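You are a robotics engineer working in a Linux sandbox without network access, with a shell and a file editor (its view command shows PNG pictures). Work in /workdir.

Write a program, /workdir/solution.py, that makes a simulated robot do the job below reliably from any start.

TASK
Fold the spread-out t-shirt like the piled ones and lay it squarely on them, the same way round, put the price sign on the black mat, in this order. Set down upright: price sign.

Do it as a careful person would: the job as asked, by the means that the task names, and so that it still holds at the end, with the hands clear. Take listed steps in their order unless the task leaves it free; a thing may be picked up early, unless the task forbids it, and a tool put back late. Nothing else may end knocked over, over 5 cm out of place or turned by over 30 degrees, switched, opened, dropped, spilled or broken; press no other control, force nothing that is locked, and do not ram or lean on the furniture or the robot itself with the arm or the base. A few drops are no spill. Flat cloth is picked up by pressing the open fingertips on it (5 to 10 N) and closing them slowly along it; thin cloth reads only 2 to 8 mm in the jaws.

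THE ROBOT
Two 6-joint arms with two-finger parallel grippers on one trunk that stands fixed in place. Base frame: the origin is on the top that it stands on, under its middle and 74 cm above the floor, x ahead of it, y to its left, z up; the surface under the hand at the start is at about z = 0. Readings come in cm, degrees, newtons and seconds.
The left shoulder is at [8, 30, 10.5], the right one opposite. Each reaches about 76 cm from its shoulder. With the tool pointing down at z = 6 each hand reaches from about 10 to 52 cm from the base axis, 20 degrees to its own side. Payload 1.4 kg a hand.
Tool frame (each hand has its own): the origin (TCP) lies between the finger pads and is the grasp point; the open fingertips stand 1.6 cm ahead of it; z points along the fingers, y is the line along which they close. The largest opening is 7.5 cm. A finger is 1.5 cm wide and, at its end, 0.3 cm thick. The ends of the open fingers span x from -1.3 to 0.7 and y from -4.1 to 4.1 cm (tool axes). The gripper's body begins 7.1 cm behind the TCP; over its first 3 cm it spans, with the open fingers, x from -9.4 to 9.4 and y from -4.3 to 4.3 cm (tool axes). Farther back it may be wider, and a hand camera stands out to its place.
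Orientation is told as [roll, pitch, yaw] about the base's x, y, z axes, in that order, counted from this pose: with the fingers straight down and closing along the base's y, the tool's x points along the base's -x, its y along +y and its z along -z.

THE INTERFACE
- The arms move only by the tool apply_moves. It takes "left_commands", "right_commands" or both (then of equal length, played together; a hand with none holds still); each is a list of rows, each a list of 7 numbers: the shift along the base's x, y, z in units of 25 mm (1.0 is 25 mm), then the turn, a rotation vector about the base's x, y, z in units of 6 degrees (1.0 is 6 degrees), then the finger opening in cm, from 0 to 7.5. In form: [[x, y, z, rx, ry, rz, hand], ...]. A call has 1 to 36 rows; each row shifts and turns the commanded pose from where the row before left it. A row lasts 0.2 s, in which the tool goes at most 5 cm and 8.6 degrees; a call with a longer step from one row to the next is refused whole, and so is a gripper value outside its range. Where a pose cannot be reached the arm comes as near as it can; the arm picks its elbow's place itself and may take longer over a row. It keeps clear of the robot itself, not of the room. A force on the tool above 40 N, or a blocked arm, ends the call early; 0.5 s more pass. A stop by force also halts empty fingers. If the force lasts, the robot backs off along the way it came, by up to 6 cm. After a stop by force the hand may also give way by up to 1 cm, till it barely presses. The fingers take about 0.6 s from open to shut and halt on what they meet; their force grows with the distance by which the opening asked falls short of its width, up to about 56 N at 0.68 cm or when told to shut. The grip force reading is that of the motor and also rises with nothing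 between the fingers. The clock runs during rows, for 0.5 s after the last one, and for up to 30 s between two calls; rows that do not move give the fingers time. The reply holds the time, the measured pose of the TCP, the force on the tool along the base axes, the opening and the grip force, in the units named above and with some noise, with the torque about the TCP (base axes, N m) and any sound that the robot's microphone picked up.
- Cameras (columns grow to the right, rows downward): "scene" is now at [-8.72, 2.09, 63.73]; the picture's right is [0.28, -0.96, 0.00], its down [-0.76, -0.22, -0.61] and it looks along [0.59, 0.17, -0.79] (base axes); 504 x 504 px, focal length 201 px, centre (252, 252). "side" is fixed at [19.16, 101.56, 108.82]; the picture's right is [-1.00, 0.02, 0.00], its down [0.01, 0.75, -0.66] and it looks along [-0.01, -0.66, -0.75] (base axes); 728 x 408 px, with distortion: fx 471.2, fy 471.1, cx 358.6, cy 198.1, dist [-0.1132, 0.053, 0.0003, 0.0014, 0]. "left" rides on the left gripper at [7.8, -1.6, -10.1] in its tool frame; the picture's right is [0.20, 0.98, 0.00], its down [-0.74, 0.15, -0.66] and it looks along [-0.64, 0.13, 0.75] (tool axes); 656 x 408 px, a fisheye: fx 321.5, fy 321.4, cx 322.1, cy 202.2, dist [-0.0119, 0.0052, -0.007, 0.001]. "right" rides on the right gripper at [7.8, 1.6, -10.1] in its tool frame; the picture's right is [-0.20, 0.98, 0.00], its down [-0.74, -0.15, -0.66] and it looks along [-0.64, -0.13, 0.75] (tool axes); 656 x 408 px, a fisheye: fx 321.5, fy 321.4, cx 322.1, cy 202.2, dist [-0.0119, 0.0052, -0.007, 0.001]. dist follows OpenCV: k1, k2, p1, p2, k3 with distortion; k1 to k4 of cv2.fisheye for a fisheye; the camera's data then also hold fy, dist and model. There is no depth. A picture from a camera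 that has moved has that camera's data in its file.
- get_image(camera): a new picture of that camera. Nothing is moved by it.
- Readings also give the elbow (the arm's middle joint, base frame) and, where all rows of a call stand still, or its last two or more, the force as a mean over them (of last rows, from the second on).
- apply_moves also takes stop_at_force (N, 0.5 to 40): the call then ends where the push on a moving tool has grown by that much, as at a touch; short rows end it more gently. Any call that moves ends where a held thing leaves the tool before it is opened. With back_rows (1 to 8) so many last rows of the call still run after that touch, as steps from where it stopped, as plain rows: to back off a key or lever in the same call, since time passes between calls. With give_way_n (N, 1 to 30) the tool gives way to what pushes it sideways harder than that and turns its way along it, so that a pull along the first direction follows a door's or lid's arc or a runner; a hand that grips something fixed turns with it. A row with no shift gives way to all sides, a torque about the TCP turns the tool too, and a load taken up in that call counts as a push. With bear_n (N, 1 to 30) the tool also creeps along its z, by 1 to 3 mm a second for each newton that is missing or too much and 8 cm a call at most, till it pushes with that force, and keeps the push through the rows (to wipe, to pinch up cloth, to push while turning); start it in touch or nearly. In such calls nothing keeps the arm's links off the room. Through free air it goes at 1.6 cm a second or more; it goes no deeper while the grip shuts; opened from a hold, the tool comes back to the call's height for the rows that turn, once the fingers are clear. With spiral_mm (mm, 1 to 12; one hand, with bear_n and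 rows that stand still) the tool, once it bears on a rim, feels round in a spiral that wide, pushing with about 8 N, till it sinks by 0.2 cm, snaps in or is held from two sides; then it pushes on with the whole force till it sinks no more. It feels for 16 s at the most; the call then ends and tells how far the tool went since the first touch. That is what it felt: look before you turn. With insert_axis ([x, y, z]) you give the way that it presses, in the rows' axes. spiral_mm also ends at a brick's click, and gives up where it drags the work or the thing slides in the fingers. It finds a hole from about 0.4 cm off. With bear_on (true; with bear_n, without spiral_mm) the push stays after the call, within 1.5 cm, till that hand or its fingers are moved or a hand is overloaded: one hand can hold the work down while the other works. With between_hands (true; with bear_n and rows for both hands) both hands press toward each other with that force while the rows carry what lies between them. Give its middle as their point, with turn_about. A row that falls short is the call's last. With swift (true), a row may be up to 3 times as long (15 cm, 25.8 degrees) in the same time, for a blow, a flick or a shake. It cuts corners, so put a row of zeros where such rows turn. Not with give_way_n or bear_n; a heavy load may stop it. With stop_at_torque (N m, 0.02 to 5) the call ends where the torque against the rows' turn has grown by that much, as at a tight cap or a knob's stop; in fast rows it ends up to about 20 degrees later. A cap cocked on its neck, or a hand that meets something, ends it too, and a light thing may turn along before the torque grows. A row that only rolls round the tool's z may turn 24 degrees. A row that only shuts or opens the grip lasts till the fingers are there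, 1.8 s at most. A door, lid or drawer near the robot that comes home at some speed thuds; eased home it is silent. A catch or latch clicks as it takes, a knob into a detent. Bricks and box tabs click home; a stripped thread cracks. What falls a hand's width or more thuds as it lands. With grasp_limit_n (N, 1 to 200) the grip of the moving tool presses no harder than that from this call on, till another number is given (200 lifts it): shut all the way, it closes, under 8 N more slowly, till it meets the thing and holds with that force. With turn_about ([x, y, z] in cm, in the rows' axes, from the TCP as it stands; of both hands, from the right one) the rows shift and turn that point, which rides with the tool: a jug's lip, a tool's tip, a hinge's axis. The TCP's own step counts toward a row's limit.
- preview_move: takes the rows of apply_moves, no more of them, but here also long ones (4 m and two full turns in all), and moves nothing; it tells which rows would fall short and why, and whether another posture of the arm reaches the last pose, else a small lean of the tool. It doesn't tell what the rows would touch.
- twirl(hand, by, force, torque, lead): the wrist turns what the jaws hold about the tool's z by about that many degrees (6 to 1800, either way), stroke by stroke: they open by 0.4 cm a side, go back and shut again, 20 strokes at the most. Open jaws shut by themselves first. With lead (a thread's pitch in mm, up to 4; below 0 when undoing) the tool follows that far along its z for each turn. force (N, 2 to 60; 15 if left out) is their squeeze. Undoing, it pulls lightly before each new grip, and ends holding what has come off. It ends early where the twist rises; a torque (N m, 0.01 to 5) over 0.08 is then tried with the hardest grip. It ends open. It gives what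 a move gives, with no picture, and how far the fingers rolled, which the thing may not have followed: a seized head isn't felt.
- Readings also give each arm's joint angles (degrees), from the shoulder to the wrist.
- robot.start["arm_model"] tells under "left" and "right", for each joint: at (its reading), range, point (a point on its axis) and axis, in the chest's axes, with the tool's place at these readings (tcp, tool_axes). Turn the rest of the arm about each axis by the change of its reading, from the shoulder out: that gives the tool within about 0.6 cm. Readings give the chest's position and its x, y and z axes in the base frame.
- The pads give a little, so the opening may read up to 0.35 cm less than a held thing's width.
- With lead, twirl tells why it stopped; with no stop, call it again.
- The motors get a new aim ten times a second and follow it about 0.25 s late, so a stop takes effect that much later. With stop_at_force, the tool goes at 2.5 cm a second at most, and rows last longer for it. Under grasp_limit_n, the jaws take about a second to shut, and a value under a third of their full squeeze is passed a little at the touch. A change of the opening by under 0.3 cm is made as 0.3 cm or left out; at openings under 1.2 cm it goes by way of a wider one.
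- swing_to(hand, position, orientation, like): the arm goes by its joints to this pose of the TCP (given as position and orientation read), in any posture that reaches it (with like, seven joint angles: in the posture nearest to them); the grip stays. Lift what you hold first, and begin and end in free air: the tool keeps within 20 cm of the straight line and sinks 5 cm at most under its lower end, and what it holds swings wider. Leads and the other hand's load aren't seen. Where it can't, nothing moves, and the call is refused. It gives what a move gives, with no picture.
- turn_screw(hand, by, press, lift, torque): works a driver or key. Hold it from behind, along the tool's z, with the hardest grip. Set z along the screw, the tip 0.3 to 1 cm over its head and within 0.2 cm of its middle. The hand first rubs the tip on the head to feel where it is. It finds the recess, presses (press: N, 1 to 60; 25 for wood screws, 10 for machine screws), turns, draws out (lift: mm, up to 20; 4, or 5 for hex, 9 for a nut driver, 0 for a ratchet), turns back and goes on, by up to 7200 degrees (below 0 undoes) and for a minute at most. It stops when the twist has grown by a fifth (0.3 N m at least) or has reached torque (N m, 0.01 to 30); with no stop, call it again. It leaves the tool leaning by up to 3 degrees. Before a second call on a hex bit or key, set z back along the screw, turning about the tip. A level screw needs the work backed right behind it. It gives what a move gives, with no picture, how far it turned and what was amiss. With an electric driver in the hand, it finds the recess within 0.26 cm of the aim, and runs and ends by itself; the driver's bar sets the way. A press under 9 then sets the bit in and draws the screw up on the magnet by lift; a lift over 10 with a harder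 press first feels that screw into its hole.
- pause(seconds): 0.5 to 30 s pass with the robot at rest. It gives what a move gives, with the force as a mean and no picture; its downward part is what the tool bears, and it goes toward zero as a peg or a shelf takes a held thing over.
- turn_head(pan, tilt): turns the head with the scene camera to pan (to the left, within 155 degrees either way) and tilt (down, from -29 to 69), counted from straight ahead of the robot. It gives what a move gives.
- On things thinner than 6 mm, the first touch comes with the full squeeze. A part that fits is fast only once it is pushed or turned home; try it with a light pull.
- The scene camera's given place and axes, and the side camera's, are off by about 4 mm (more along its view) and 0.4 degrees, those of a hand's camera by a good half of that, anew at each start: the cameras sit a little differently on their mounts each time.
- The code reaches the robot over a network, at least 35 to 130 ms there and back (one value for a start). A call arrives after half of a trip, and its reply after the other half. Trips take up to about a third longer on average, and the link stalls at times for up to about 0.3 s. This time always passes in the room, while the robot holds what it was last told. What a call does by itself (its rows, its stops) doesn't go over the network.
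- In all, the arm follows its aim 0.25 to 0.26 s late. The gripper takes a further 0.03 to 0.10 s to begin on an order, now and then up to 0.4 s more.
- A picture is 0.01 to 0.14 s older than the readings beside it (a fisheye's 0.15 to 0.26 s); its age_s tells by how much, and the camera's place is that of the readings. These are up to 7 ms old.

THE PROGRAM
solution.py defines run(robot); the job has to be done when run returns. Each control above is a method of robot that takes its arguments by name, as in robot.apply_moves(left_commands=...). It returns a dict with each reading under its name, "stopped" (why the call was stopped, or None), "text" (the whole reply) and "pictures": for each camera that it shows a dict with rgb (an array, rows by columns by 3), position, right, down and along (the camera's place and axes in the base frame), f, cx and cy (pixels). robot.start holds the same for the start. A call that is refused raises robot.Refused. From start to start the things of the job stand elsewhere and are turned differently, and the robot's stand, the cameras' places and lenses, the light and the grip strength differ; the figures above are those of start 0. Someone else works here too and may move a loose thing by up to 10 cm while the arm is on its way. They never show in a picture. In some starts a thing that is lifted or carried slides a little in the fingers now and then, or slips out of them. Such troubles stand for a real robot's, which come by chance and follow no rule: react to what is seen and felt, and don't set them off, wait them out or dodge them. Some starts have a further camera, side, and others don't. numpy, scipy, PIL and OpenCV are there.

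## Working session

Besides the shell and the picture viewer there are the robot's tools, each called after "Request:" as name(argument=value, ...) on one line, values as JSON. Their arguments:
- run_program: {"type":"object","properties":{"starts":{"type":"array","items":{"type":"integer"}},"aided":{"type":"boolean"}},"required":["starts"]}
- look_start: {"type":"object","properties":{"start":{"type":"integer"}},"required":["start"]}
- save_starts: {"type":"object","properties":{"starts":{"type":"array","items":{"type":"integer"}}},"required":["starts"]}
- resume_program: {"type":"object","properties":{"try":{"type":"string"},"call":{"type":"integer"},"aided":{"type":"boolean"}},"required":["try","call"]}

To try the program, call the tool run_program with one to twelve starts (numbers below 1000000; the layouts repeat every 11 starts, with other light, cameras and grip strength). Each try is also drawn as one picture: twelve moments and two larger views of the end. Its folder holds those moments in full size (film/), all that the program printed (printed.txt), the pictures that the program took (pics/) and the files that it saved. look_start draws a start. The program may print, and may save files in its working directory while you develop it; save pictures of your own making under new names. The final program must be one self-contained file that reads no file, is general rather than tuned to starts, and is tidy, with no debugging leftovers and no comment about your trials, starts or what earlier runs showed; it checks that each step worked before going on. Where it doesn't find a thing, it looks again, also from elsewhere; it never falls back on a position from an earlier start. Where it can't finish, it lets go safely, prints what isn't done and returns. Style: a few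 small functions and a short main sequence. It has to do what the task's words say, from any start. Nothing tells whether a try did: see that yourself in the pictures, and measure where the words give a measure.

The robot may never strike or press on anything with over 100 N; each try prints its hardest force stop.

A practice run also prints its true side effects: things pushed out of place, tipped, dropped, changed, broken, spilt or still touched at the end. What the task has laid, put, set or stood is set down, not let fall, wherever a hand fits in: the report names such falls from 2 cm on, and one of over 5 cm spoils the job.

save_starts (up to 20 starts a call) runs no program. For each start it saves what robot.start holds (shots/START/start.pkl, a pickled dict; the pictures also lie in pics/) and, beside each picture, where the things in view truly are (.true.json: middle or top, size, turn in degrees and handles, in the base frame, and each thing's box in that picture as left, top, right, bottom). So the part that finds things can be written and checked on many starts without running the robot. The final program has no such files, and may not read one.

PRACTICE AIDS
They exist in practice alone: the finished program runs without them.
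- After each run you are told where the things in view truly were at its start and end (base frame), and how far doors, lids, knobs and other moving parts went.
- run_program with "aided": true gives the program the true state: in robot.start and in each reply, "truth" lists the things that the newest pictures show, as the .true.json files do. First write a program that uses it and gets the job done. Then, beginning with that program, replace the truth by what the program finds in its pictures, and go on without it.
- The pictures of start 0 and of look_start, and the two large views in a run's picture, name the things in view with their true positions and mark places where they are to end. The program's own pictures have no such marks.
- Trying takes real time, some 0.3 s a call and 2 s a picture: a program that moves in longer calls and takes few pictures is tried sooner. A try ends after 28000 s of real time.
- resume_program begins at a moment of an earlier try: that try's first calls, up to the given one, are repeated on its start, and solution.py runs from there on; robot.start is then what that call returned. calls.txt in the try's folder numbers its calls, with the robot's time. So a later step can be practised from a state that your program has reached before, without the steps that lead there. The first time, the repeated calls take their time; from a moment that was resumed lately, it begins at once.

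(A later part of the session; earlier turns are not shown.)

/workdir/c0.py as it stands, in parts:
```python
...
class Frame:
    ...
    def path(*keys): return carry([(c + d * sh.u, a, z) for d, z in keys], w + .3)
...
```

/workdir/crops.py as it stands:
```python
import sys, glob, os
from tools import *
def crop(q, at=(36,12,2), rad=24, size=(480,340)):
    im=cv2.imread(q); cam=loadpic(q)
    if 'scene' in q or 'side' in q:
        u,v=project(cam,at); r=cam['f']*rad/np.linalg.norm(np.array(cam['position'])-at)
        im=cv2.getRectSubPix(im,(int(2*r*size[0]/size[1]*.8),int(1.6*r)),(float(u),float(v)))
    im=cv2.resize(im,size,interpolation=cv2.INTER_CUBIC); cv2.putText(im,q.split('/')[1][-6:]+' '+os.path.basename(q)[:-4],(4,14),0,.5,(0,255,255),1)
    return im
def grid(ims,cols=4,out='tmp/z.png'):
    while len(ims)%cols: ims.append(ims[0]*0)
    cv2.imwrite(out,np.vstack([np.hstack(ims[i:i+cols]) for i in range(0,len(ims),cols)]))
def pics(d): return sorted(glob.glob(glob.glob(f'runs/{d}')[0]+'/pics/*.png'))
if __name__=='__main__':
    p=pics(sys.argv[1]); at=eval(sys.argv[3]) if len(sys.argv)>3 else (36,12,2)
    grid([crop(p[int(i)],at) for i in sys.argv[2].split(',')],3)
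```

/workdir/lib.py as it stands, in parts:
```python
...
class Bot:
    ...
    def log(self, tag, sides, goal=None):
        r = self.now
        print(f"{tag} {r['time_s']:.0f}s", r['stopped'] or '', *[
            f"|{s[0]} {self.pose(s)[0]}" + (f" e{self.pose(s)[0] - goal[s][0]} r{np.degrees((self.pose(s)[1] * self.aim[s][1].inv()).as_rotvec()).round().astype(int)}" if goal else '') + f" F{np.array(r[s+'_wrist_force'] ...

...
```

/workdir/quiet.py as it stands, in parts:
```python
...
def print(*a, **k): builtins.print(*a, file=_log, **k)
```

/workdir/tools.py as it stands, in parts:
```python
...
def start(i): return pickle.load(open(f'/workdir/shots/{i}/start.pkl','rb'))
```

```bash
cd /workdir && cut -c1-210 runs/017_start2/log.txt; python - <<'E'
from crops import *
p=pics('017_start2'); print([os.path.basename(q) for q in p])
E
```

```text
    {'corners': [[12.8, -3.1, 0.9], [30.8, -1.0, 0.9], [32.1, 19.8, 2.0], [11.3, 22.0, 0.7]], 'top_z': 3.7, 'own_corners': [[21.1, 1.8, 0.1], [16.0, 17.3, 0.1], [15.2, 8.7, 0.1], [15.9, 7.1, 0.1]], 'neck': [9.6
    [44.2, 52.2, 3.1] 91.0 0
    [43.1, 52.9, 1.0] 89.0 0
<[20.2  8.9] a=-1.1 24.6x19.0>
[array([-0., 16.]), array([-0., 10.]), array([0., 0.]), array([0., 0.]), array([0., 0.]), array([0., 0.]), array([0., 0.]), array([0., 0.]), array([0., 0.]), array([0., 0.])]
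over 88s  |l [43.2 64.5  2.2] e[-0.2 -0.4  1.2] r[-1 -1 -1] F[0 0 2] g7.49
down 90s  |l [43.3 64.6  0.5] F[0 2 2] g7.49
push 96s  |l [44.8 20.3  0.5] e[-0.2  0.3  0.2] r[ 0 -1  0] F[-6  1  0] g7.49
off 98s  |l [45.1 23.7 12.9] e[ 0.1 -0.3 -0.1] r[-1  0  1] F[-1  0 -4] g7.49
away 100s  |l [28.2 41.4 12.6] e[ 0.2 -0.6  0.6] r[-2  2  3] F[5 2 2] g7.49 |r [ 34.1 -32.8  12.1] e[0.1 0.2 0.1] r[ 0 -1  0] F[-7  0 -3] g2.51
    {'corners': [[12.8, -3.1, 0.9], [30.8, -1.0, 0.9], [32.1, 19.8, 2.0], [11.3, 22.0, 0.6]], 'top_z': 3.7, 'own_corners': [[21.1, 1.8, 0.1], [16.0, 17.3, 0.1], [15.2, 8.7, 0.1], [15.9, 7.1, 0.1]], 'neck': [9.6
    [44.5, 10.2, 3.1] 87.0 0
    [43.6, 10.8, 1.0] 87.0 0
hover 104s  |l [29.4 16.6  5.4] e[-0.7  0.5  0.9] r[3 2 1] F[1 1 1] g4.49 |r [29.9  0.8  5.3] e[ 0.1 -0.7  0.8] r[-1  0 -2] F[0 0 1] g4.52
touch 105s  |l [30.2 15.8  2. ] e[ 0.1 -0.2  0.2] r[2 1 0] F[-1  2  3] g4.49 |r [30.2  1.9  2.2] e[0.4 0.4 0.4] r[ 0 -1 -1] F[1 0 3] g4.52
pinch 119s  |l [30.8 15.4  1.1] F[ 0  2 10] g0.59 |r [30.3  2.7  0.9] F[ 0 -2  9] g0.46
drag 122s  |l [42.9 16.5  8. ] e[-0.6 -0.3  0. ] r[2 0 0] F[-8 -1 -3] g0.59 |r [43.   2.1  7.4] e[ 0.3  0.5 -0.6] r[ 1 -1 -1] F[-9 -6 -3] g0.46
drag 125s  |l [55.7 16.5  7.1] e[-1.  -0.7  0.6] r[ 1  1 -1] F[ 1 -2  1] g0.59 |r [54.9  2.2  5.8] e[-1.   0.2 -0.7] r[0 1 0] F[-9 -4 -1] g0.46
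off 127s  |l [57.7 16.5 13.7] e[-0.5 -0.6 -0.8] r[ 1  1 -1] F[ 7 -1  3] g2.48 |r [57.   1.8 11.7] e[-0.3 -0.1 -2.8] r[-1  2  0] F[-1  0 -2] g2.54
away 131s  |l [28.5 42.  11.9] e[ 0.5 -0.  -0.1] r[-2  0 -1] F[5 2 2] g2.48 |r [ 34.8 -33.   10.7] e[ 0.8 -0.  -1.3] r[0 0 0] F[6 0 3] g2.54
    {'corners': [[39.6, -2.3, 3.4], [56.9, -0.2, 5.6], [58.0, 20.0, 4.8], [37.1, 22.6, 4.9]], 'top_z': 7.3, 'own_corners': [[38.9, 1.5, 5.1], [39.1, 19.2, 4.9], [40.3, 9.6, 4.7], [40.7, 6.9, 4.7]], 'neck': [35.
    [44.8, 10.1, 3.1] 87.0 0
    [43.8, 10.7, 1.0] 87.0 0
[array([ 1., 24.]), array([ 1., 24.]), array([ 1., 24.]), array([-0., 24.]), array([-0., 24.]), array([-1., 24.]), array([-1., 28.]), array([-1., 31.]), array([-1., 33.]), array([-1., 36.])]
over 134s  |r [44.3 -3.1  0.9] e[ 0.2 -0.6 -0.1] r[-1  0 -2] F[1 0 3] g7.49
down 136s  |r [44.7 -2.8  0.3] F[1 0 7] g7.49
push 140s  |r [46.  12.6  0.5] e[ 1.3 -2.4  0.5] r[-3 -1 -3] F[ -8 -11   0] g7.49
off 142s  |r [45.3 11.2 12. ] e[ 0.5  0.2 -1. ] r[ 0 -1  0] F[ 0  0 -1] g7.49
away 144s  |l [28.2 41.9 11.9] e[ 0.2 -0.1 -0.1] r[-2  0  0] F[2 3 2] g2.48 |r [ 35.  -32.7  11.4] e[ 1.   0.3 -0.6] r[ 1 -1  0] F[4 0 1] g7.49
    {'corners': [[58.2, 13.3, 5.6], [60.7, 33.5, 4.6], [40.0, 37.4, 4.8], [39.4, 14.8, 4.8]], 'top_z': 7.6, 'own_corners': [[40.4, 16.3, 5.2], [41.8, 34.0, 4.9], [42.3, 24.3, 4.7], [42.5, 21.5, 4.7]], 'neck': [
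    [46.8, 24.2, 3.1] 83.0 0
    [45.3, 23.3, 1.0] 83.0 0
[array([ 3., 24.]), array([ 3., 24.]), array([ 0., 24.]), array([-2., 24.]), array([-3., 24.]), array([-4., 24.]), array([-4., 24.]), array([-3., 24.]), array([-2., 24.]), array([-0., 24.])]
over 148s  |l [44.8 11.3  2.1] e[-0.5 -0.3  1.1] r[-2 -1 -1] F[0 1 3] g7.46
down 149s  |l [45.1 11.1  0.8] F[0 0 2] g7.46
push 155s  |l [44.5 41.8  0.3] e[ 0.2 -1.4 -0.2] r[-3 -1  0] F[ 7 -3  4] g7.46
off 157s  |l [45.2 39.  13.8] e[ 0.7 -0.2  0.8] r[-2 -3 -1] F[-2  1 -2] g7.46
view 160s  |l [35.8 51.8 22. ] e[-0.2 -0.2 -0. ] r[-1  2  2] F[3 1 1] g7.46
aside 163s  |l [13.3 58.  15.7] e[-0.7 -0.   1.7] r[ 0  0 -1] F[0 0 3] g7.46
    {'corners': [[57.1, 43.5, 5.6], [59.3, 63.7, 4.3], [38.6, 67.2, 4.6], [38.3, 44.8, 4.8]], 'top_z': 7.7, 'own_corners': [[39.4, 46.2, 5.2], [40.4, 63.9, 4.9], [41.1, 54.2, 4.7], [41.3, 51.4, 4.7]], 'neck': [
    [45.5, 54.1, 3.1] 84.0 0
    [43.8, 51.7, 1.0] 85.0 0
['069_scene.png', '070_scene.png', '075_left.png', '078_scene.png', '081_left.png', '082_right.png', '086_left.png', '087_right.png', '089_left.png', '090_right.png', '091_side.png', '093_left.png', '094_right.png', '098_scene.png', '103_right.png', '106_scene.png', '111_left.png', '114_left.png', '116_scene.png', '117_side.png']
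```

View /workdir/runs/017_start2/film.png

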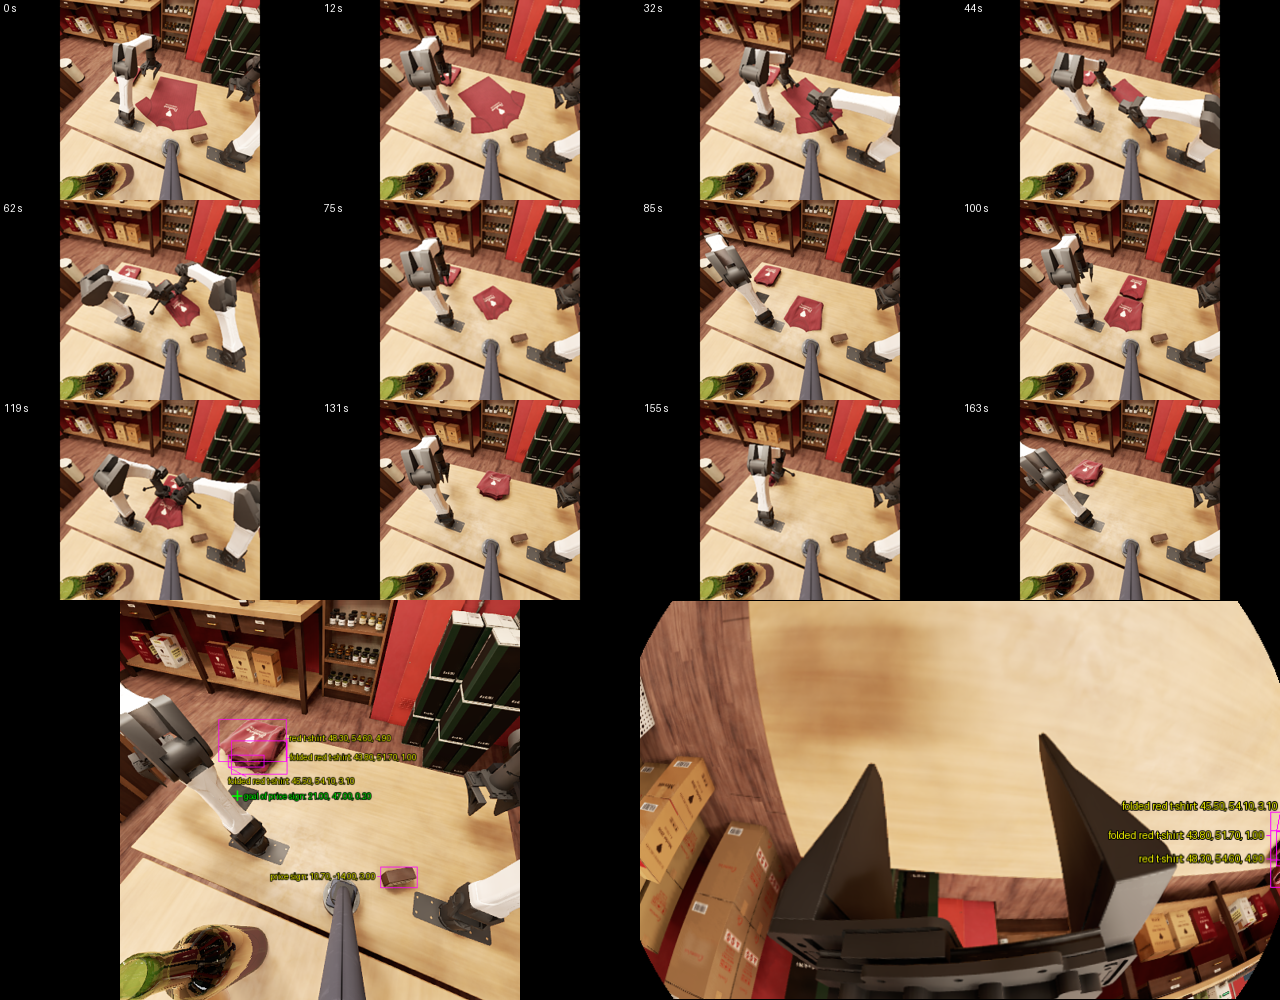

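```bash
cd /workdir && python - <<'E'
from crops import *
p=pics('017_start2')
g=lambda n:[q for q in p if os.path.basename(q).startswith(n)][0]
S=(620,420)
ims=[crop(g('078'),(32,10,2),26,S),crop(g('089'),size=S),crop(g('090'),size=S),crop(g('093'),size=S),crop(g('094'),size=S),crop(g('098'),(45,10,5),17,S),crop(g('103'),size=S),crop(g('114'),size=S),crop(g('117'),(45,53,5),18,S)]
grid(ims,3)
E
```

```text
(no output)
```

View /workdir/tmp/z.png

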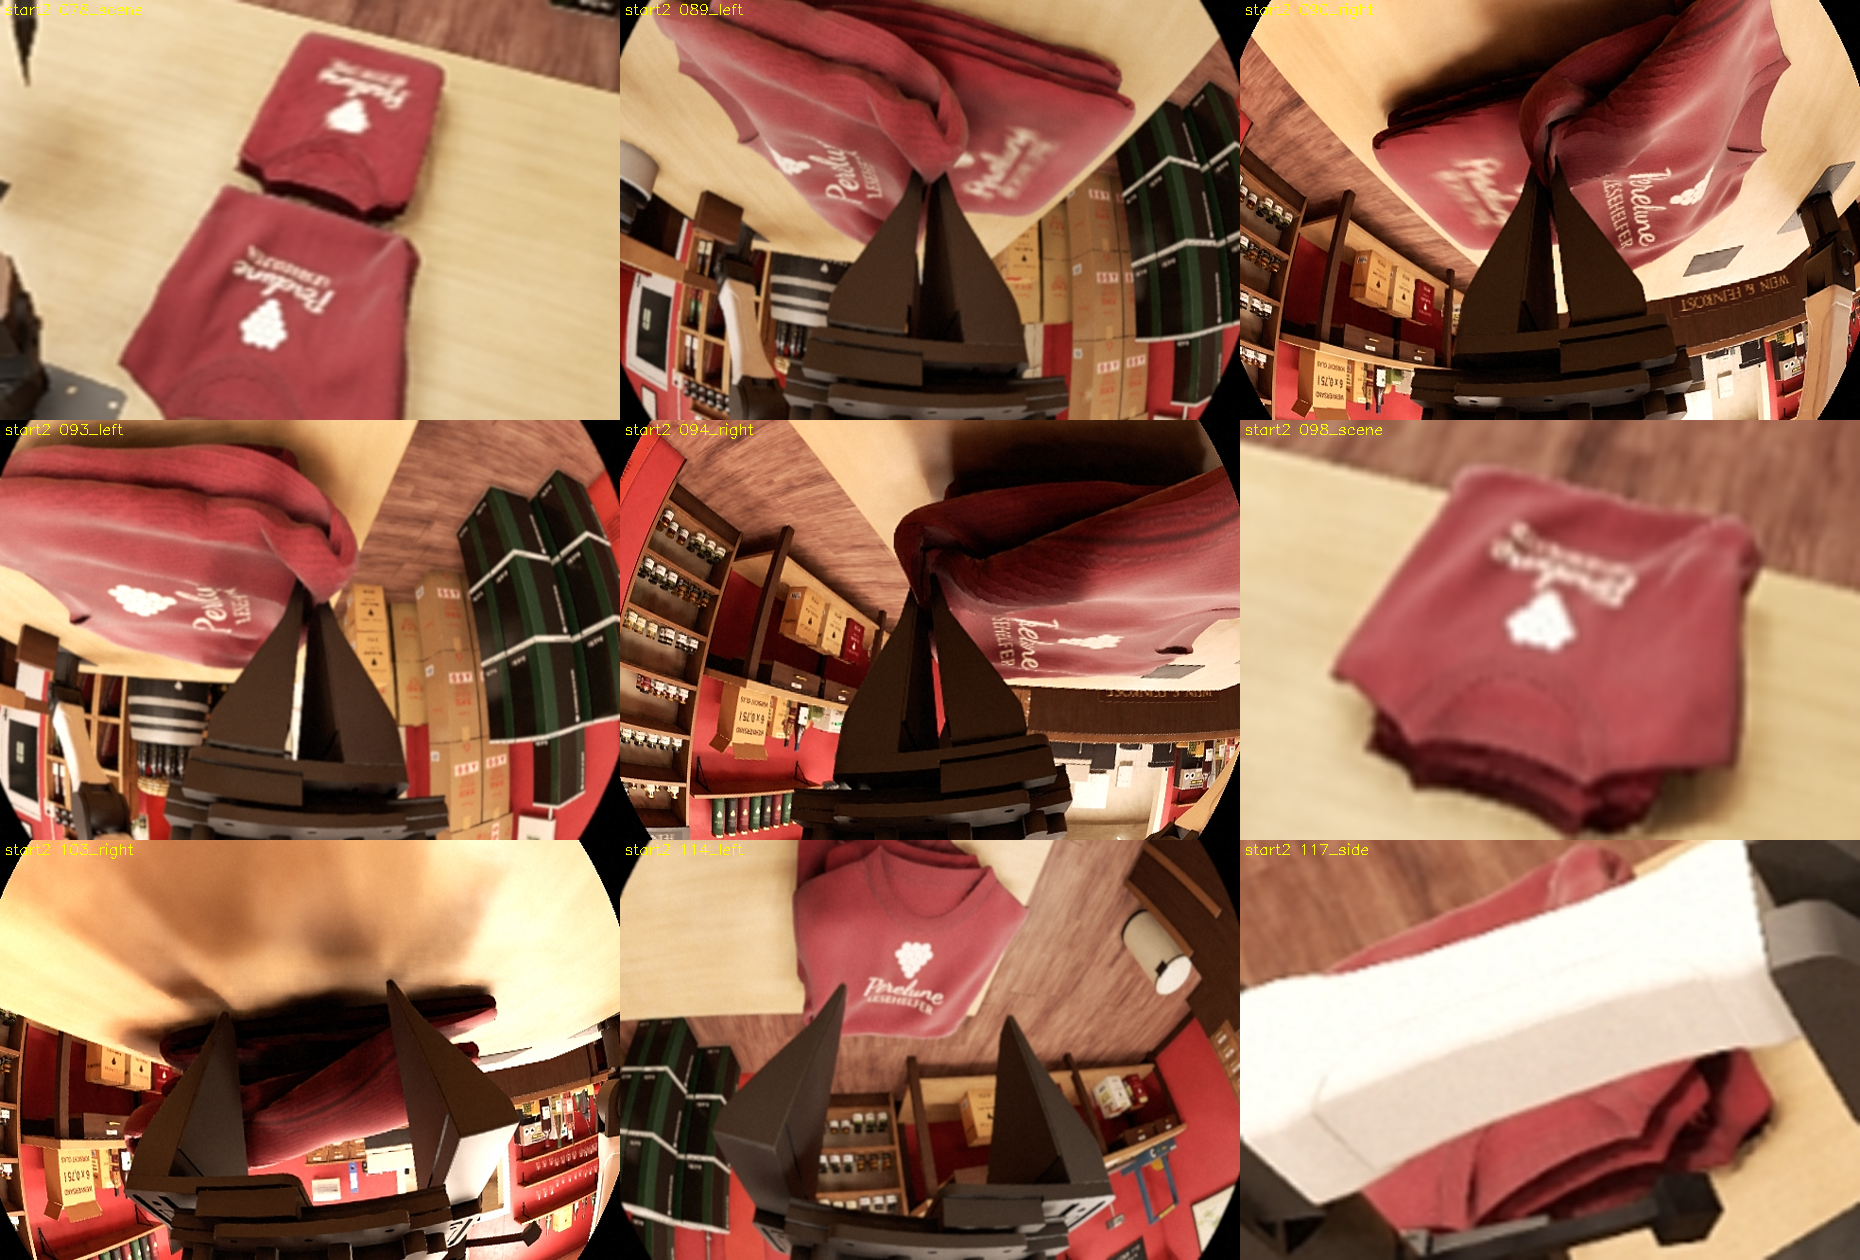

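```bash
cd /workdir && ls -la --time-style=full-iso runs/017_start2/ runs/017_start2/pics | awk '{print $7, $9}' | sed -n '1,14p;50,70p'; ls -la --time-style=full-iso runs/016_start*/log.txt | awk '{print $7,$9}'
```

```text
 
 
03:17:34.311427563 .
03:01:44.355387495 ..
00:00:00.000000000 calls.txt
03:17:34.279427562 film
00:00:00.000000000 film.png
03:17:10.207426546 log.txt
03:17:10.191527402 pics
03:01:44.915241223 printed.txt
03:01:44.360892147 solution.py
 
 
 
00:00:00.000000000 111_left.png
00:00:00.000000000 114_left.json
00:00:00.000000000 114_left.png
00:00:00.000000000 116_scene.json
00:00:00.000000000 116_scene.png
00:00:00.000000000 117_side.json
00:00:00.000000000 117_side.png
02:47:10.767350649 runs/016_start0/log.txt
02:46:15.119348302 runs/016_start1/log.txt
02:43:47.131534013 runs/016_start2/log.txt
02:46:27.732224984 runs/016_start3/log.txt
02:47:25.279351261 runs/016_start4/log.txt
02:47:58.508541992 runs/016_start5/log.txt
02:54:05.535368143 runs/016_start6/log.txt
02:47:51.363352361 runs/016_start7/log.txt
```

```bash
cd /workdir && cat > tmp/cor.py <<'E'
import sys,re,glob,numpy as np
for f in sorted(glob.glob(f'runs/{sys.argv[1]}_start*/log.txt'),key=lambda d:int(d.split('start')[1].split('/')[0])):
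    out=[]
    for l in open(f):
        if "'corners'" in l:
            t=eval(l); c=np.array(t['corners'])[:,:2]; n=np.array(t['neck'])[:2]
            i=np.argmin([np.linalg.norm((c[k]+c[(k+1)%4])/2-n) for k in range(4)]); c=np.roll(c,-i,0)
            s=f"sh{np.linalg.norm(c[0]-c[1]):.1f} end{np.linalg.norm(c[2]-c[3]):.1f} L{np.linalg.norm((c[2]+c[3])/2-n):.1f} z{t['top_z']}"
            if not out or out[-1]!=s: out.append(s)
    print(f.split('/')[1],' | '.join(out[int(sys.argv[2]):]))
E
python tmp/cor.py 016 3; python tmp/cor.py 017 0; cat runs/009_start3/printed.txt | cut -c1-200 | tail -12
```

```text
016_start0 sh18.3 end20.7 L42.4 z2.9 | sh22.4 end19.7 L21.8 z3.9 | sh22.3 end20.2 L21.7 z4.0
016_start1 sh18.5 end20.7 L42.8 z2.7 | sh21.5 end19.1 L23.1 z3.6 | sh21.7 end19.2 L23.2 z3.6
016_start2 sh17.6 end20.7 L42.2 z2.1 | sh25.1 end21.0 L21.8 z3.7 | sh25.1 end20.8 L21.9 z3.7 | sh25.1 end20.1 L21.9 z3.7
016_start3 sh18.8 end19.7 L42.2 z2.5 | sh24.7 end18.6 L22.1 z3.7 | sh24.6 end18.6 L22.3 z3.7 | sh23.5 end16.8 L22.0 z3.8
016_start4 sh16.8 end19.2 L42.5 z3.0 | sh22.3 end8.3 L19.2 z5.3 | sh22.9 end7.1 L19.6 z5.0 | sh23.0 end7.2 L19.9 z4.8
016_start5 sh18.4 end19.9 L42.5 z2.7 | sh27.8 end20.4 L22.2 z3.7 | sh27.8 end20.2 L22.5 z3.7 | sh27.6 end20.4 L22.1 z4.3
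016_start6 sh18.4 end19.8 L42.5 z2.4 | sh23.0 end19.2 L22.4 z4.0 | sh22.9 end19.3 L22.2 z4.1 | sh22.9 end19.0 L22.4 z4.1 | sh21.3 end17.0 L19.6 z6.3 | sh21.0 end18.3 L21.0 z5.1
016_start7 sh18.4 end20.4 L41.3 z3.2 | sh20.2 end17.7 L24.4 z4.1 | sh20.6 end18.0 L24.1 z4.4 | sh20.6 end17.7 L24.1 z4.4
017_start2 sh25.1 end20.8 L21.9 z3.7 | sh25.0 end20.2 L21.7 z7.3 | sh22.6 end20.4 L21.8 z7.6 | sh22.4 end20.3 L21.8 z7.7
spin 63s  |l [40.2 21.2  0.2] e[-1.   0.6  0.3] r[-1  1  0] F[-6  2  6] g6.03 |r [23.7 -2.3  0.7] e[ 0.5 -0.   0.7] r[-1  1  3] F[6 3 8] g6.00
up 64s  |l [41.2 20.9  6.7] e[ 0.   0.3 -1.3] r[ 0  1 -1] F[ 0  1 -3] g6.03 |r [23.4 -1.5  7. ] e[ 0.2  0.8 -1. ] r[1 1 1] F[ 0  0 -3] g6.03
away 66s  |l [28.  42.1 11.2] e[ 0.   0.1 -0.8] r[ 0  1 -1] F[5 1 1] g6.03 |r [ 33.5 -32.4  12.1] e[-0.5  0.6  0.1] r[1 1 0] F[-6  0 -4] g6.03
<[32.4  7. ] a=45.0 42.9x18.9> [([16.8, -4.6, 0.2], 2.4, [[52.3, 18.6, 0.2], [45.9, 26.4, 0.2]])]
hover 70s  |l [27.1 14.   3.3] e[-1.   1.  -0.2] r[ 2  1 -1] F[1 0 2] g4.53 |r [38.1  2.8  4.7] e[-0.3  0.   1.2] r[-2  0  0] F[-1  0  2] g4.53
touch 72s  |l [28.9 12.4  1.2] e[ 0.8 -0.6  0.4] r[ 1 -1 -1] F[1 1 3] g4.53 |r [38.5  3.1  0.9] e[0.1 0.3 0.1] r[-1 -1  1] F[0 1 3] g4.53
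pinch 80s  |l [29.9 11.6  1. ] F[-1  0  8] g0.72 |r [39.   3.6  0.8] F[4 2 9] g0.72
lift 82s  |l [24.4  9.8 16.6] e[ 0.   0.1 -0.4] r[ 0 -2 -2] F[-1  4 -3] g0.69 |r [35.2 -0.3 15.5] e[ 0.1  0.7 -1.5] r[-2  0  0] F[4 5 4] g0.69
lay 85s  |l [39. 25.  2.] e[-0.2  0.5  0. ] r[ 2 -1 -1] F[ 0 -1  1] g0.69 |r [49.4 14.1  2.4] e[-0.5  0.3  0.4] r[-1  0  0] F[1 0 3] g0.69
off 87s  |l [40.2 26.1  7.7] e[-0.1  0.5 -1.3] r[ 2 -1 -1] F[ 0 -1 -3] g2.49 |r [50.5 15.2  5.8] e[-0.5  0.3 -3.2] r[-3  2  0] F[ 0  0 -2] g2.49
away 91s  |l [27.7 42.3 11.3] e[-0.3  0.3 -0.7] r[ 0  0 -3] F[-4 -4 -3] g2.49 |r [ 34.1 -32.5  10.6] e[ 0.1  0.5 -1.4] r[2 1 2] F[-1  0 -1] g2.49
<[37.3 13.2] a=48.6 22.3x20.6> [([30.3, 8.0, 0.2], 3.9, [[44.6, 11.1, 0.1], [36.2, 16.7, 0.1]])]
```

```bash
cd /workdir && python - <<'E'
from crops import *
ims=[]
for s in (4,7,0,2):
    p=pics(f'016_start{s}')
    for n in ('014','018','015','019'):
        q=[q for q in p if os.path.basename(q)[:3]==n][0]
        im=cv2.imread(q)[0:260,160:520]; im=np.clip(255*(im/255.)**.7,0,255).astype('u1'); im=cv2.resize(im,(470,340),interpolation=cv2.INTER_CUBIC); cv2.putText(im,f'{s} '+os.path.basename(q),(4,14),0,.5,(0,255,255),1); ims.append(im)
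grid(ims,4)
E
grep -hE "^(touch|pinch)" runs/016_start[47]/log.txt | cut -c1-170; grep -h -B1 -A0 "^hover" runs/005_start*/printed.txt | head -3; grep -hE "^\{|^pinch" runs/005_start*/printed.txt | cut -c1-150 | head -40
```

```text
touch 15s  |r [ 27.8 -11.    0.9] e[0.4 0.5 0.1] r[1 0 0] F[0 0 3] g4.49 |l [49.8 17.5  1.1] e[ 0.1 -0.   0.3] r[ 0 -1 -1] F[ 0 -1  3] g4.49
pinch 30s  |r [ 27.7 -10.9  -0. ] F[1 1 8] g0.31 |l [49.8 17.4  0.1] F[2 0 9] g0.20
touch 44s  |r [15.1 -3.3  0.9] e[-0.   0.5  0.1] r[1 0 0] F[-2  0  3] g4.52 |l [36.8 26.2  1. ] e[ 0.7 -0.   0.2] r[ 0 -1  0] F[-1  0  3] g4.49
pinch 53s  |r [15.1 -3.   0.3] F[0 2 8] g0.27 |l [36.8 26.1  0.1] F[0 1 9] g0.31
touch 69s  |l [27.4  9.9  1.3] e[ 0.5 -0.6  0.5] r[0 1 0] F[0 0 4] g4.49 |r [39.1  2.3  1. ] e[-0.7 -0.8  0.2] r[ 0  0 -1] F[6 4 5] g4.45
pinch 84s  |l [29.3  8.4  0.1] F[-1  0  9] g0.62 |r [39.5  3.   0.7] F[4 2 8] g0.00
touch 128s  |l [24.6 14.2  2.1] e[ 0.5 -0.5  0.3] r[0 0 0] F[-1 -2  2] g4.49 |r [29.1  8.4  1.9] e[0.3 0.4 0.1] r[0 0 0] F[1 0 2] g4.49
pinch 132s  |l [25.4 14.   0.2] F[-4  5  8] g0.00 |r [30.5  9.4  1. ] F[ 2 -3  6] g0.00
touch 15s  |r [32.1 -9.9  0.9] e[0.3 0.5 0.1] r[1 0 0] F[-2  1  3] g4.50 |l [49.9 21.3  1. ] e[ 0.3 -0.1  0.2] r[ 0 -1  0] F[0 0 2] g4.50
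pinch 25s  |r [32.4 -9.9 -0. ] F[-1  2  9] g0.20 |l [50.2 21.1  0.1] F[ 2 -1  8] g0.33
touch 38s  |r [17.5 -2.6  0.7] e[-0.1  0.1 -0.1] r[0 1 0] F[-1  0  3] g4.49 |l [36.1 29.5  1. ] e[0.2 0.  0.2] r[0 0 0] F[0 0 3] g4.52
pinch 53s  |r [18.  -2.2  0.3] F[-1 -2  9] g0.29 |l [36.5 29.3  0.1] F[-1  1  9] g0.30
touch 68s  |l [28.  15.3  1.2] e[ 0.7 -0.4  0.4] r[0 0 0] F[0 1 3] g5.49 |r [40.8  8.   1.5] e[ 0.1 -0.1  0.7] r[ 0 -1 -1] F[0 0 3] g5.49
pinch 92s  |l [30.3 13.8  0.5] F[0 0 9] g0.69 |r [41.3  8.7 -0.1] F[2 1 8] g0.20
touch 134s  |l [29.9 20.4  1.9] e[ 0.5 -0.2  0.1] r[1 0 0] F[0 2 2] g4.50 |r [35.2  3.9  2.1] e[0.4 0.4 0.3] r[ 0 -1 -1] F[ 0 -1  2] g4.49
pinch 139s  |l [30.7 19.7  0.4] F[0 3 9] g0.18 |r [36.4  5.   0.9] F[1 1 7] g0.00
{'own_corners': [[57.5, 23.8, 0.2], [25.9, 34.0, 0.2], [7.1, 5.5, 0.2], [54.3, -11.8, 0.2]], 'neck': [27.7, -11.4, 0.2], 'top_z': 0.7, 'lies_open': 1.0}
hover    t=13.4 real=96  | l [31.  29.9  3.9] [ 2.  2. 66.] F[ 5.  1. -0.] g4.0 | r [18.7 -5.8  4.4] [ 1.  1. 71.] F[-2. -4. -0.] g4.0
--
{'own_corners': [[59.9, -0.9, 0.2], [54.9, 32.0, 0.2], [19.4, 35.4, 0.3], [26.9, -14.5, 0.3]], 'neck': [14.4, 9.1, 0.2], 'top_z': 0.8, 'lies_open': 1.
{'width': 4.0, 'force': 6, 'mode': 'bear', 'taut': 0.4, 'H': 17, 'roll': 15, 'press': 3, 'near_first': True}
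{'own_corners': [[57.5, 23.8, 0.2], [25.9, 34.0, 0.2], [7.1, 5.5, 0.2], [54.3, -11.8, 0.2]], 'neck': [27.7, -11.4, 0.2], 'top_z': 0.7, 'lies_open': 1.
pinch    t=23.2 real=220  | l [32.7 29.1  0. ] [-3. -0. 73.] F[-1.  1.  7.] g0.26 | r [19.8 -4.6  0.3] [-0. -2. 70.] F[1. 1. 9.] g0.29
{'own_corners': [[53.9, 24.9, 0.4], [34.3, 30.5, 0.2], [32.2, -3.5, 0.1], [51.9, -10.7, 0.2]], 'neck': [25.2, -11.2, 0.2], 'top_z': 2.4, 'lies_open': 
pinch    t=40.7 real=409  | l [47.4 24.5 -0. ] [-2.  0. 75.] F[1. 0. 8.] g0.2 | r [ 36.4 -10.5   0.2] [-1. -2. 74.] F[3. 2. 8.] g0.29
{'own_corners': [[41.8, 26.5, 0.2], [34.1, 28.9, 0.2], [32.0, -4.0, 0.1], [33.3, -6.3, 0.1]], 'neck': [25.6, -12.7, 0.2], 'top_z': 3.3, 'lies_open': 0
{'own_corners': [[55.4, -8.7, 0.2], [49.3, 24.1, 0.2], [13.7, 26.2, 0.2], [22.9, -23.4, 0.3]], 'neck': [9.7, -0.2, 0.2], 'top_z': 0.8, 'lies_open': 1.
{'width': 4.0, 'force': 6, 'mode': 'pos', 'taut': 0.4, 'H': 17, 'roll': 15, 'press': 3, 'near_first': True}
{'own_corners': [[57.5, 23.5, 0.2], [26.0, 34.2, 0.2], [7.0, 5.2, 0.1], [54.3, -11.7, 0.2]], 'neck': [27.7, -11.6, 0.2], 'top_z': 0.8, 'lies_open': 1.
pinch    t=22.0 real=225  | l [32.5 29.5  0.1] [-2. -1. 73.] F[2. 2. 5.] g0.31 | r [19.8 -4.8  0.3] [ 0. -2. 70.] F[0. 0. 6.] g0.33
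{'own_corners': [[54.2, 24.4, 0.2], [35.0, 30.5, 0.2], [31.0, -3.3, 0.1], [51.8, -11.2, 0.2]], 'neck': [25.1, -11.5, 0.2], 'top_z': 2.0, 'lies_open': 
pinch    t=44.1 real=491  | l [47.9 24.3  0.1] [-1. -0. 74.] F[-2.  0.  3.] g0.35 | r [ 36.  -10.8   0.2] [-0. -1. 73.] F[-3. -0.  4.] g0.34
{'own_corners': [[42.7, 26.5, 0.2], [34.8, 29.4, 0.2], [31.3, -3.2, 0.1], [27.0, -3.9, 0.5]], 'neck': [25.5, -12.3, 0.2], 'top_z': 2.7, 'lies_open': 0
{'own_corners': [[55.8, -7.6, 0.2], [54.0, 25.6, 0.2], [19.0, 32.4, 0.3], [21.6, -18.0, 0.3]], 'neck': [11.5, 6.7, 0.2], 'top_z': 0.9, 'lies_open': 1.
{'width': 3.0, 'force': 6, 'mode': 'bear2', 'taut': 0.4, 'H': 17, 'roll': 15, 'press': 3, 'near_first': True}
{'own_corners': [[57.3, 24.7, 0.2], [25.4, 34.2, 0.2], [7.3, 5.3, 0.2], [54.7, -11.0, 0.2]], 'neck': [28.4, -11.0, 0.2], 'top_z': 0.9, 'lies_open': 1.
pinch    t=22.7 real=219  | l [31.9 29.7  0.3] [-2. -1. 74.] F[-0.  2.  8.] g0.4 | r [20.4 -4.3  0.4] [-0. -2. 72.] F[-0.  1.  8.] g0.4
{'own_corners': [[54.0, 25.5, 0.2], [34.9, 30.7, 0.2], [31.5, -4.1, 0.1], [52.5, -10.2, 0.2]], 'neck': [25.8, -11.1, 0.4], 'top_z': 1.8, 'lies_open': 
pinch    t=55.0 real=680  | l [47.7 24.9  0.3] [-2.  0. 76.] F[3. 1. 8.] g0.49 | r [ 36.5 -10.2   0.2] [-1. -2. 74.] F[-1.  1.  9.] g0.26
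{'own_corners': [[41.5, 27.3, 0.2], [34.9, 29.7, 0.2], [31.9, -4.4, 0.1], [25.8, -2.5, 0.5]], 'neck': [25.8, -11.9, 0.2], 'top_z': 3.1, 'lies_open': 0
{'own_corners': [[59.7, -3.3, 0.2], [57.3, 29.9, 0.2], [22.2, 36.0, 0.3], [25.8, -14.3, 0.3]], 'neck': [15.2, 10.2, 0.2], 'top_z': 0.9, 'lies_open': 1
{'width': 5.5, 'force': 6, 'mode': 'bear', 'taut': 0.4, 'H': 17, 'roll': 15, 'press': 3, 'near_first': False}
{'own_corners': [[57.8, 24.3, 0.2], [26.1, 34.5, 0.3], [7.3, 5.6, 0.2], [54.7, -11.4, 0.2]], 'neck': [28.1, -11.3, 0.2], 'top_z': 0.9, 'lies_open': 1.
pinch    t=18.6 real=170  | l [51.2 23.8  0.2] [-2.  1. 73.] F[6. 1. 8.] g0.33 | r [ 39.1 -11.    0.3] [-1. -1. 72.] F[4. 3. 8.] g0.45
{'own_corners': [[49.7, 24.7, 0.2], [30.2, 32.1, 0.2], [10.5, 2.4, 0.2], [33.1, -4.4, 0.2]], 'neck': [31.7, -13.9, 0.2], 'top_z': 2.2, 'lies_open': 0.
pinch    t=41.3 real=462  | l [36.7 27.3  0.2] [-2.  0. 73.] F[1. 1. 9.] g0.45 | r [24.  -6.9  0.4] [-1. -2. 70.] F[1. 1. 7.] g0.33
{'own_corners': [[49.5, 24.1, 0.2], [41.5, 27.4, 0.2], [37.6, -6.9, 0.5], [32.6, -3.6, 0.1]], 'neck': [30.3, -13.3, 0.2], 'top_z': 2.3, 'lies_open': 0
{'own_corners': [[58.1, -2.8, 0.2], [54.6, 30.3, 0.2], [19.2, 35.2, 0.3], [24.5, -15.0, 0.3]], 'neck': [13.1, 9.2, 0.2], 'top_z': 0.9, 'lies_open': 1.
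{'width': 5.0, 'force': 6, 'mode': 'pos', 'taut': 0, 'H': 17, 'roll': 0, 'press': 3, 'near_first': True}
{'own_corners': [[57.7, 21.4, 0.2], [26.9, 34.1, 0.2], [6.0, 7.0, 0.1], [51.9, -13.7, 0.2]], 'neck': [25.2, -11.5, 0.2], 'top_z': 0.8, 'lies_open': 1.
pinch    t=24.4 real=256  | l [33.1 28.8  0.1] [-3. -1. 68.] F[1. 1. 4.] g0.31 | r [18.  -4.3  0.2] [-1. -1. 66.] F[-1.  0.  4.] g0.27
{'own_corners': [[54.8, 22.5, 0.3], [33.9, 30.1, 0.2], [31.1, -3.4, 0.1], [50.0, -13.1, 0.2]], 'neck': [23.7, -11.5, 0.2], 'top_z': 2.2, 'lies_open': 
pinch    t=54.2 real=602  | l [48.3 22.6  0.2] [-1. -0. 71.] F[-3.  1.  0.] g0.0 | r [ 34.7 -11.5   0.1] [-1. -1. 70.] F[-2. -0.  3.] g0.31
{'own_corners': [[49.9, 5.8, 0.2], [35.2, 28.1, 0.2], [31.3, -3.6, 0.1], [25.3, -12.2, 0.1]], 'neck': [23.1, -13.0, 0.3], 'top_z': 5.8, 'lies_open': 0
{'own_corners': [[55.5, -3.4, 0.2], [54.4, 29.8, 0.2], [19.5, 37.3, 0.3], [21.1, -13.1, 0.3]], 'neck': [11.5, 11.8, 0.2], 'top_z': 0.8, 'lies_open': 1
{'width': 4.0, 'force': 4, 'mode': 'bear', 'taut': 0.4, 'H': 19, 'roll': 15, 'press': 5, 'near_first': True}
{'own_corners': [[58.0, 23.1, 0.2], [26.8, 34.4, 0.2], [7.1, 6.8, 0.2], [53.7, -12.0, 0.1]], 'neck': [27.1, -10.9, 0.2], 'top_z': 0.8, 'lies_open': 1.
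pinch    t=23.3 real=223  | l [33.2 29.4  0.3] [-2. -0. 71.] F[-2.  1.  8.] g0.33 | r [19.3 -3.7  0.4] [ 0. -2. 68.] F[0. 2. 6.] g0.33
{'own_corners': [[54.8, 24.6, 0.3], [35.3, 30.5, 0.1], [32.3, -5.0, 0.1], [51.8, -11.1, 0.2]], 'neck': [25.3, -11.1, 0.2], 'top_z': 2.2, 'lies_open': 
```

View /workdir/tmp/z.png

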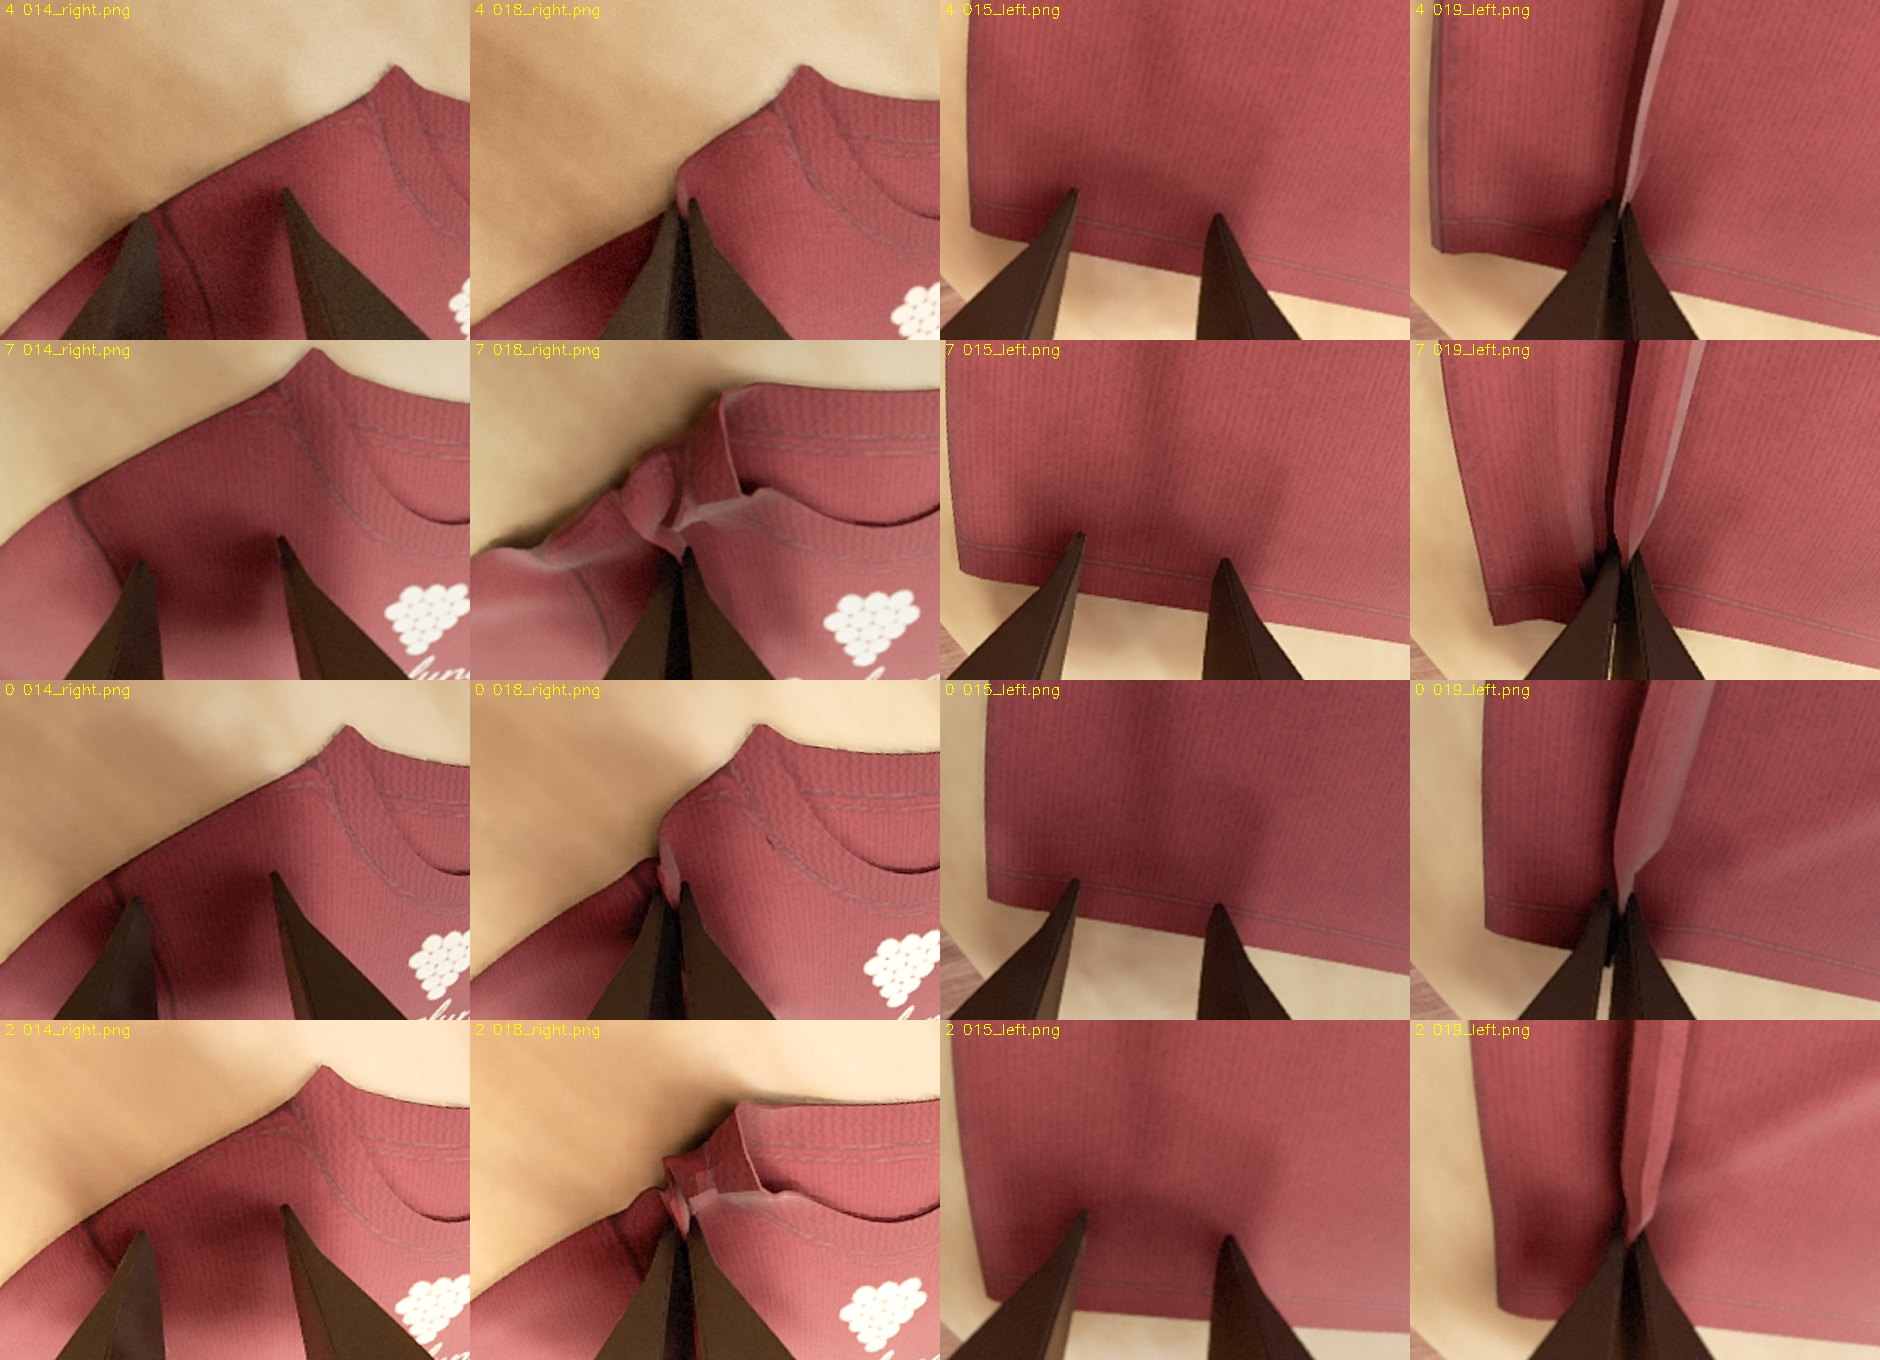

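```bash
cd /workdir && ls shots; python - <<'E'
from tools import *
import os
for i in sorted(map(int,os.listdir('shots'))):
    s=start(i); p=s['pictures']['scene']; print(i,round(p['f'],2),np.round(p['position'],1),s['head pan, tilt'],list(s['pictures']),p['rgb'].shape)
E
```

```text
0
1
10
11
12
13
14
15
16
17
18
19
2
3
4
5
6
7
8
9
0 201.4 [-8.7  2.1 63.7] [16.0, 52.1] ['scene', 'right', 'left', 'side'] (504, 504, 3)
1 229.5 [-10.2   1.5  62.1] [14.8, 65.9] ['scene', 'right', 'left', 'side'] (504, 504, 3)
2 250.1 [-9.3  2.4 63.2] [19.6, 56.7] ['scene', 'right', 'left', 'side'] (504, 504, 3)
3 243.5 [-10.2   2.2  62.2] [21.2, 64.6] ['scene', 'right', 'left', 'side'] (504, 504, 3)
4 245.7 [-10.2   2.1  62.2] [19.6, 64.6] ['scene', 'right', 'left', 'side'] (504, 504, 3)
5 213.2 [-10.3   2.5  62.3] [24.0, 64.3] ['scene', 'right', 'left', 'side'] (504, 504, 3)
6 208.8 [-10.    1.6  62.2] [15.1, 64.6] ['scene', 'right', 'left', 'side'] (504, 504, 3)
7 220.2 [-9.8  1.6 62.4] [14.9, 62.9] ['scene', 'right', 'left', 'side'] (504, 504, 3)
8 226.6 [-9.   2.2 63.4] [17.1, 54.7] ['scene', 'right', 'left', 'side'] (504, 504, 3)
9 207.6 [-10.1   2.1  62.3] [19.2, 63.7] ['scene', 'right', 'left', 'side'] (504, 504, 3)
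10 223.4 [-10.7   2.   61.8] [20.7, 68.8] ['scene', 'right', 'left', 'side'] (504, 504, 3)
11 237.9 [-10.7   2.   61.8] [20.3, 68.4] ['scene', 'right', 'left', 'side'] (504, 504, 3)
12 255.8 [-10.    1.6  62.2] [15.2, 64.6] ['scene', 'right', 'left', 'side'] (504, 504, 3)
13 259.7 [-9.6  2.4 62.9] [20.5, 58.7] ['scene', 'right', 'left', 'side'] (504, 504, 3)
14 202.4 [-10.8   2.2  61.8] [22.4, 68.8] ['scene', 'right', 'left', 'side'] (504, 504, 3)
15 258.0 [-10.    2.3  62.4] [21.4, 62.5] ['scene', 'right', 'left', 'side'] (504, 504, 3)
16 219.9 [-9.9  2.7 62.6] [23.7, 60.8] ['scene', 'right', 'left', 'side'] (504, 504, 3)
17 191.7 [-10.    2.2  62.4] [19.6, 62.7] ['scene', 'right', 'left', 'side'] (504, 504, 3)
18 227.8 [-10.3   2.   62.1] [19.6, 65.6] ['scene', 'right', 'left', 'side'] (504, 504, 3)
19 209.1 [-9.8  2.2 62.6] [19.9, 61.4] ['scene', 'right', 'left', 'side'] (504, 504, 3)
```

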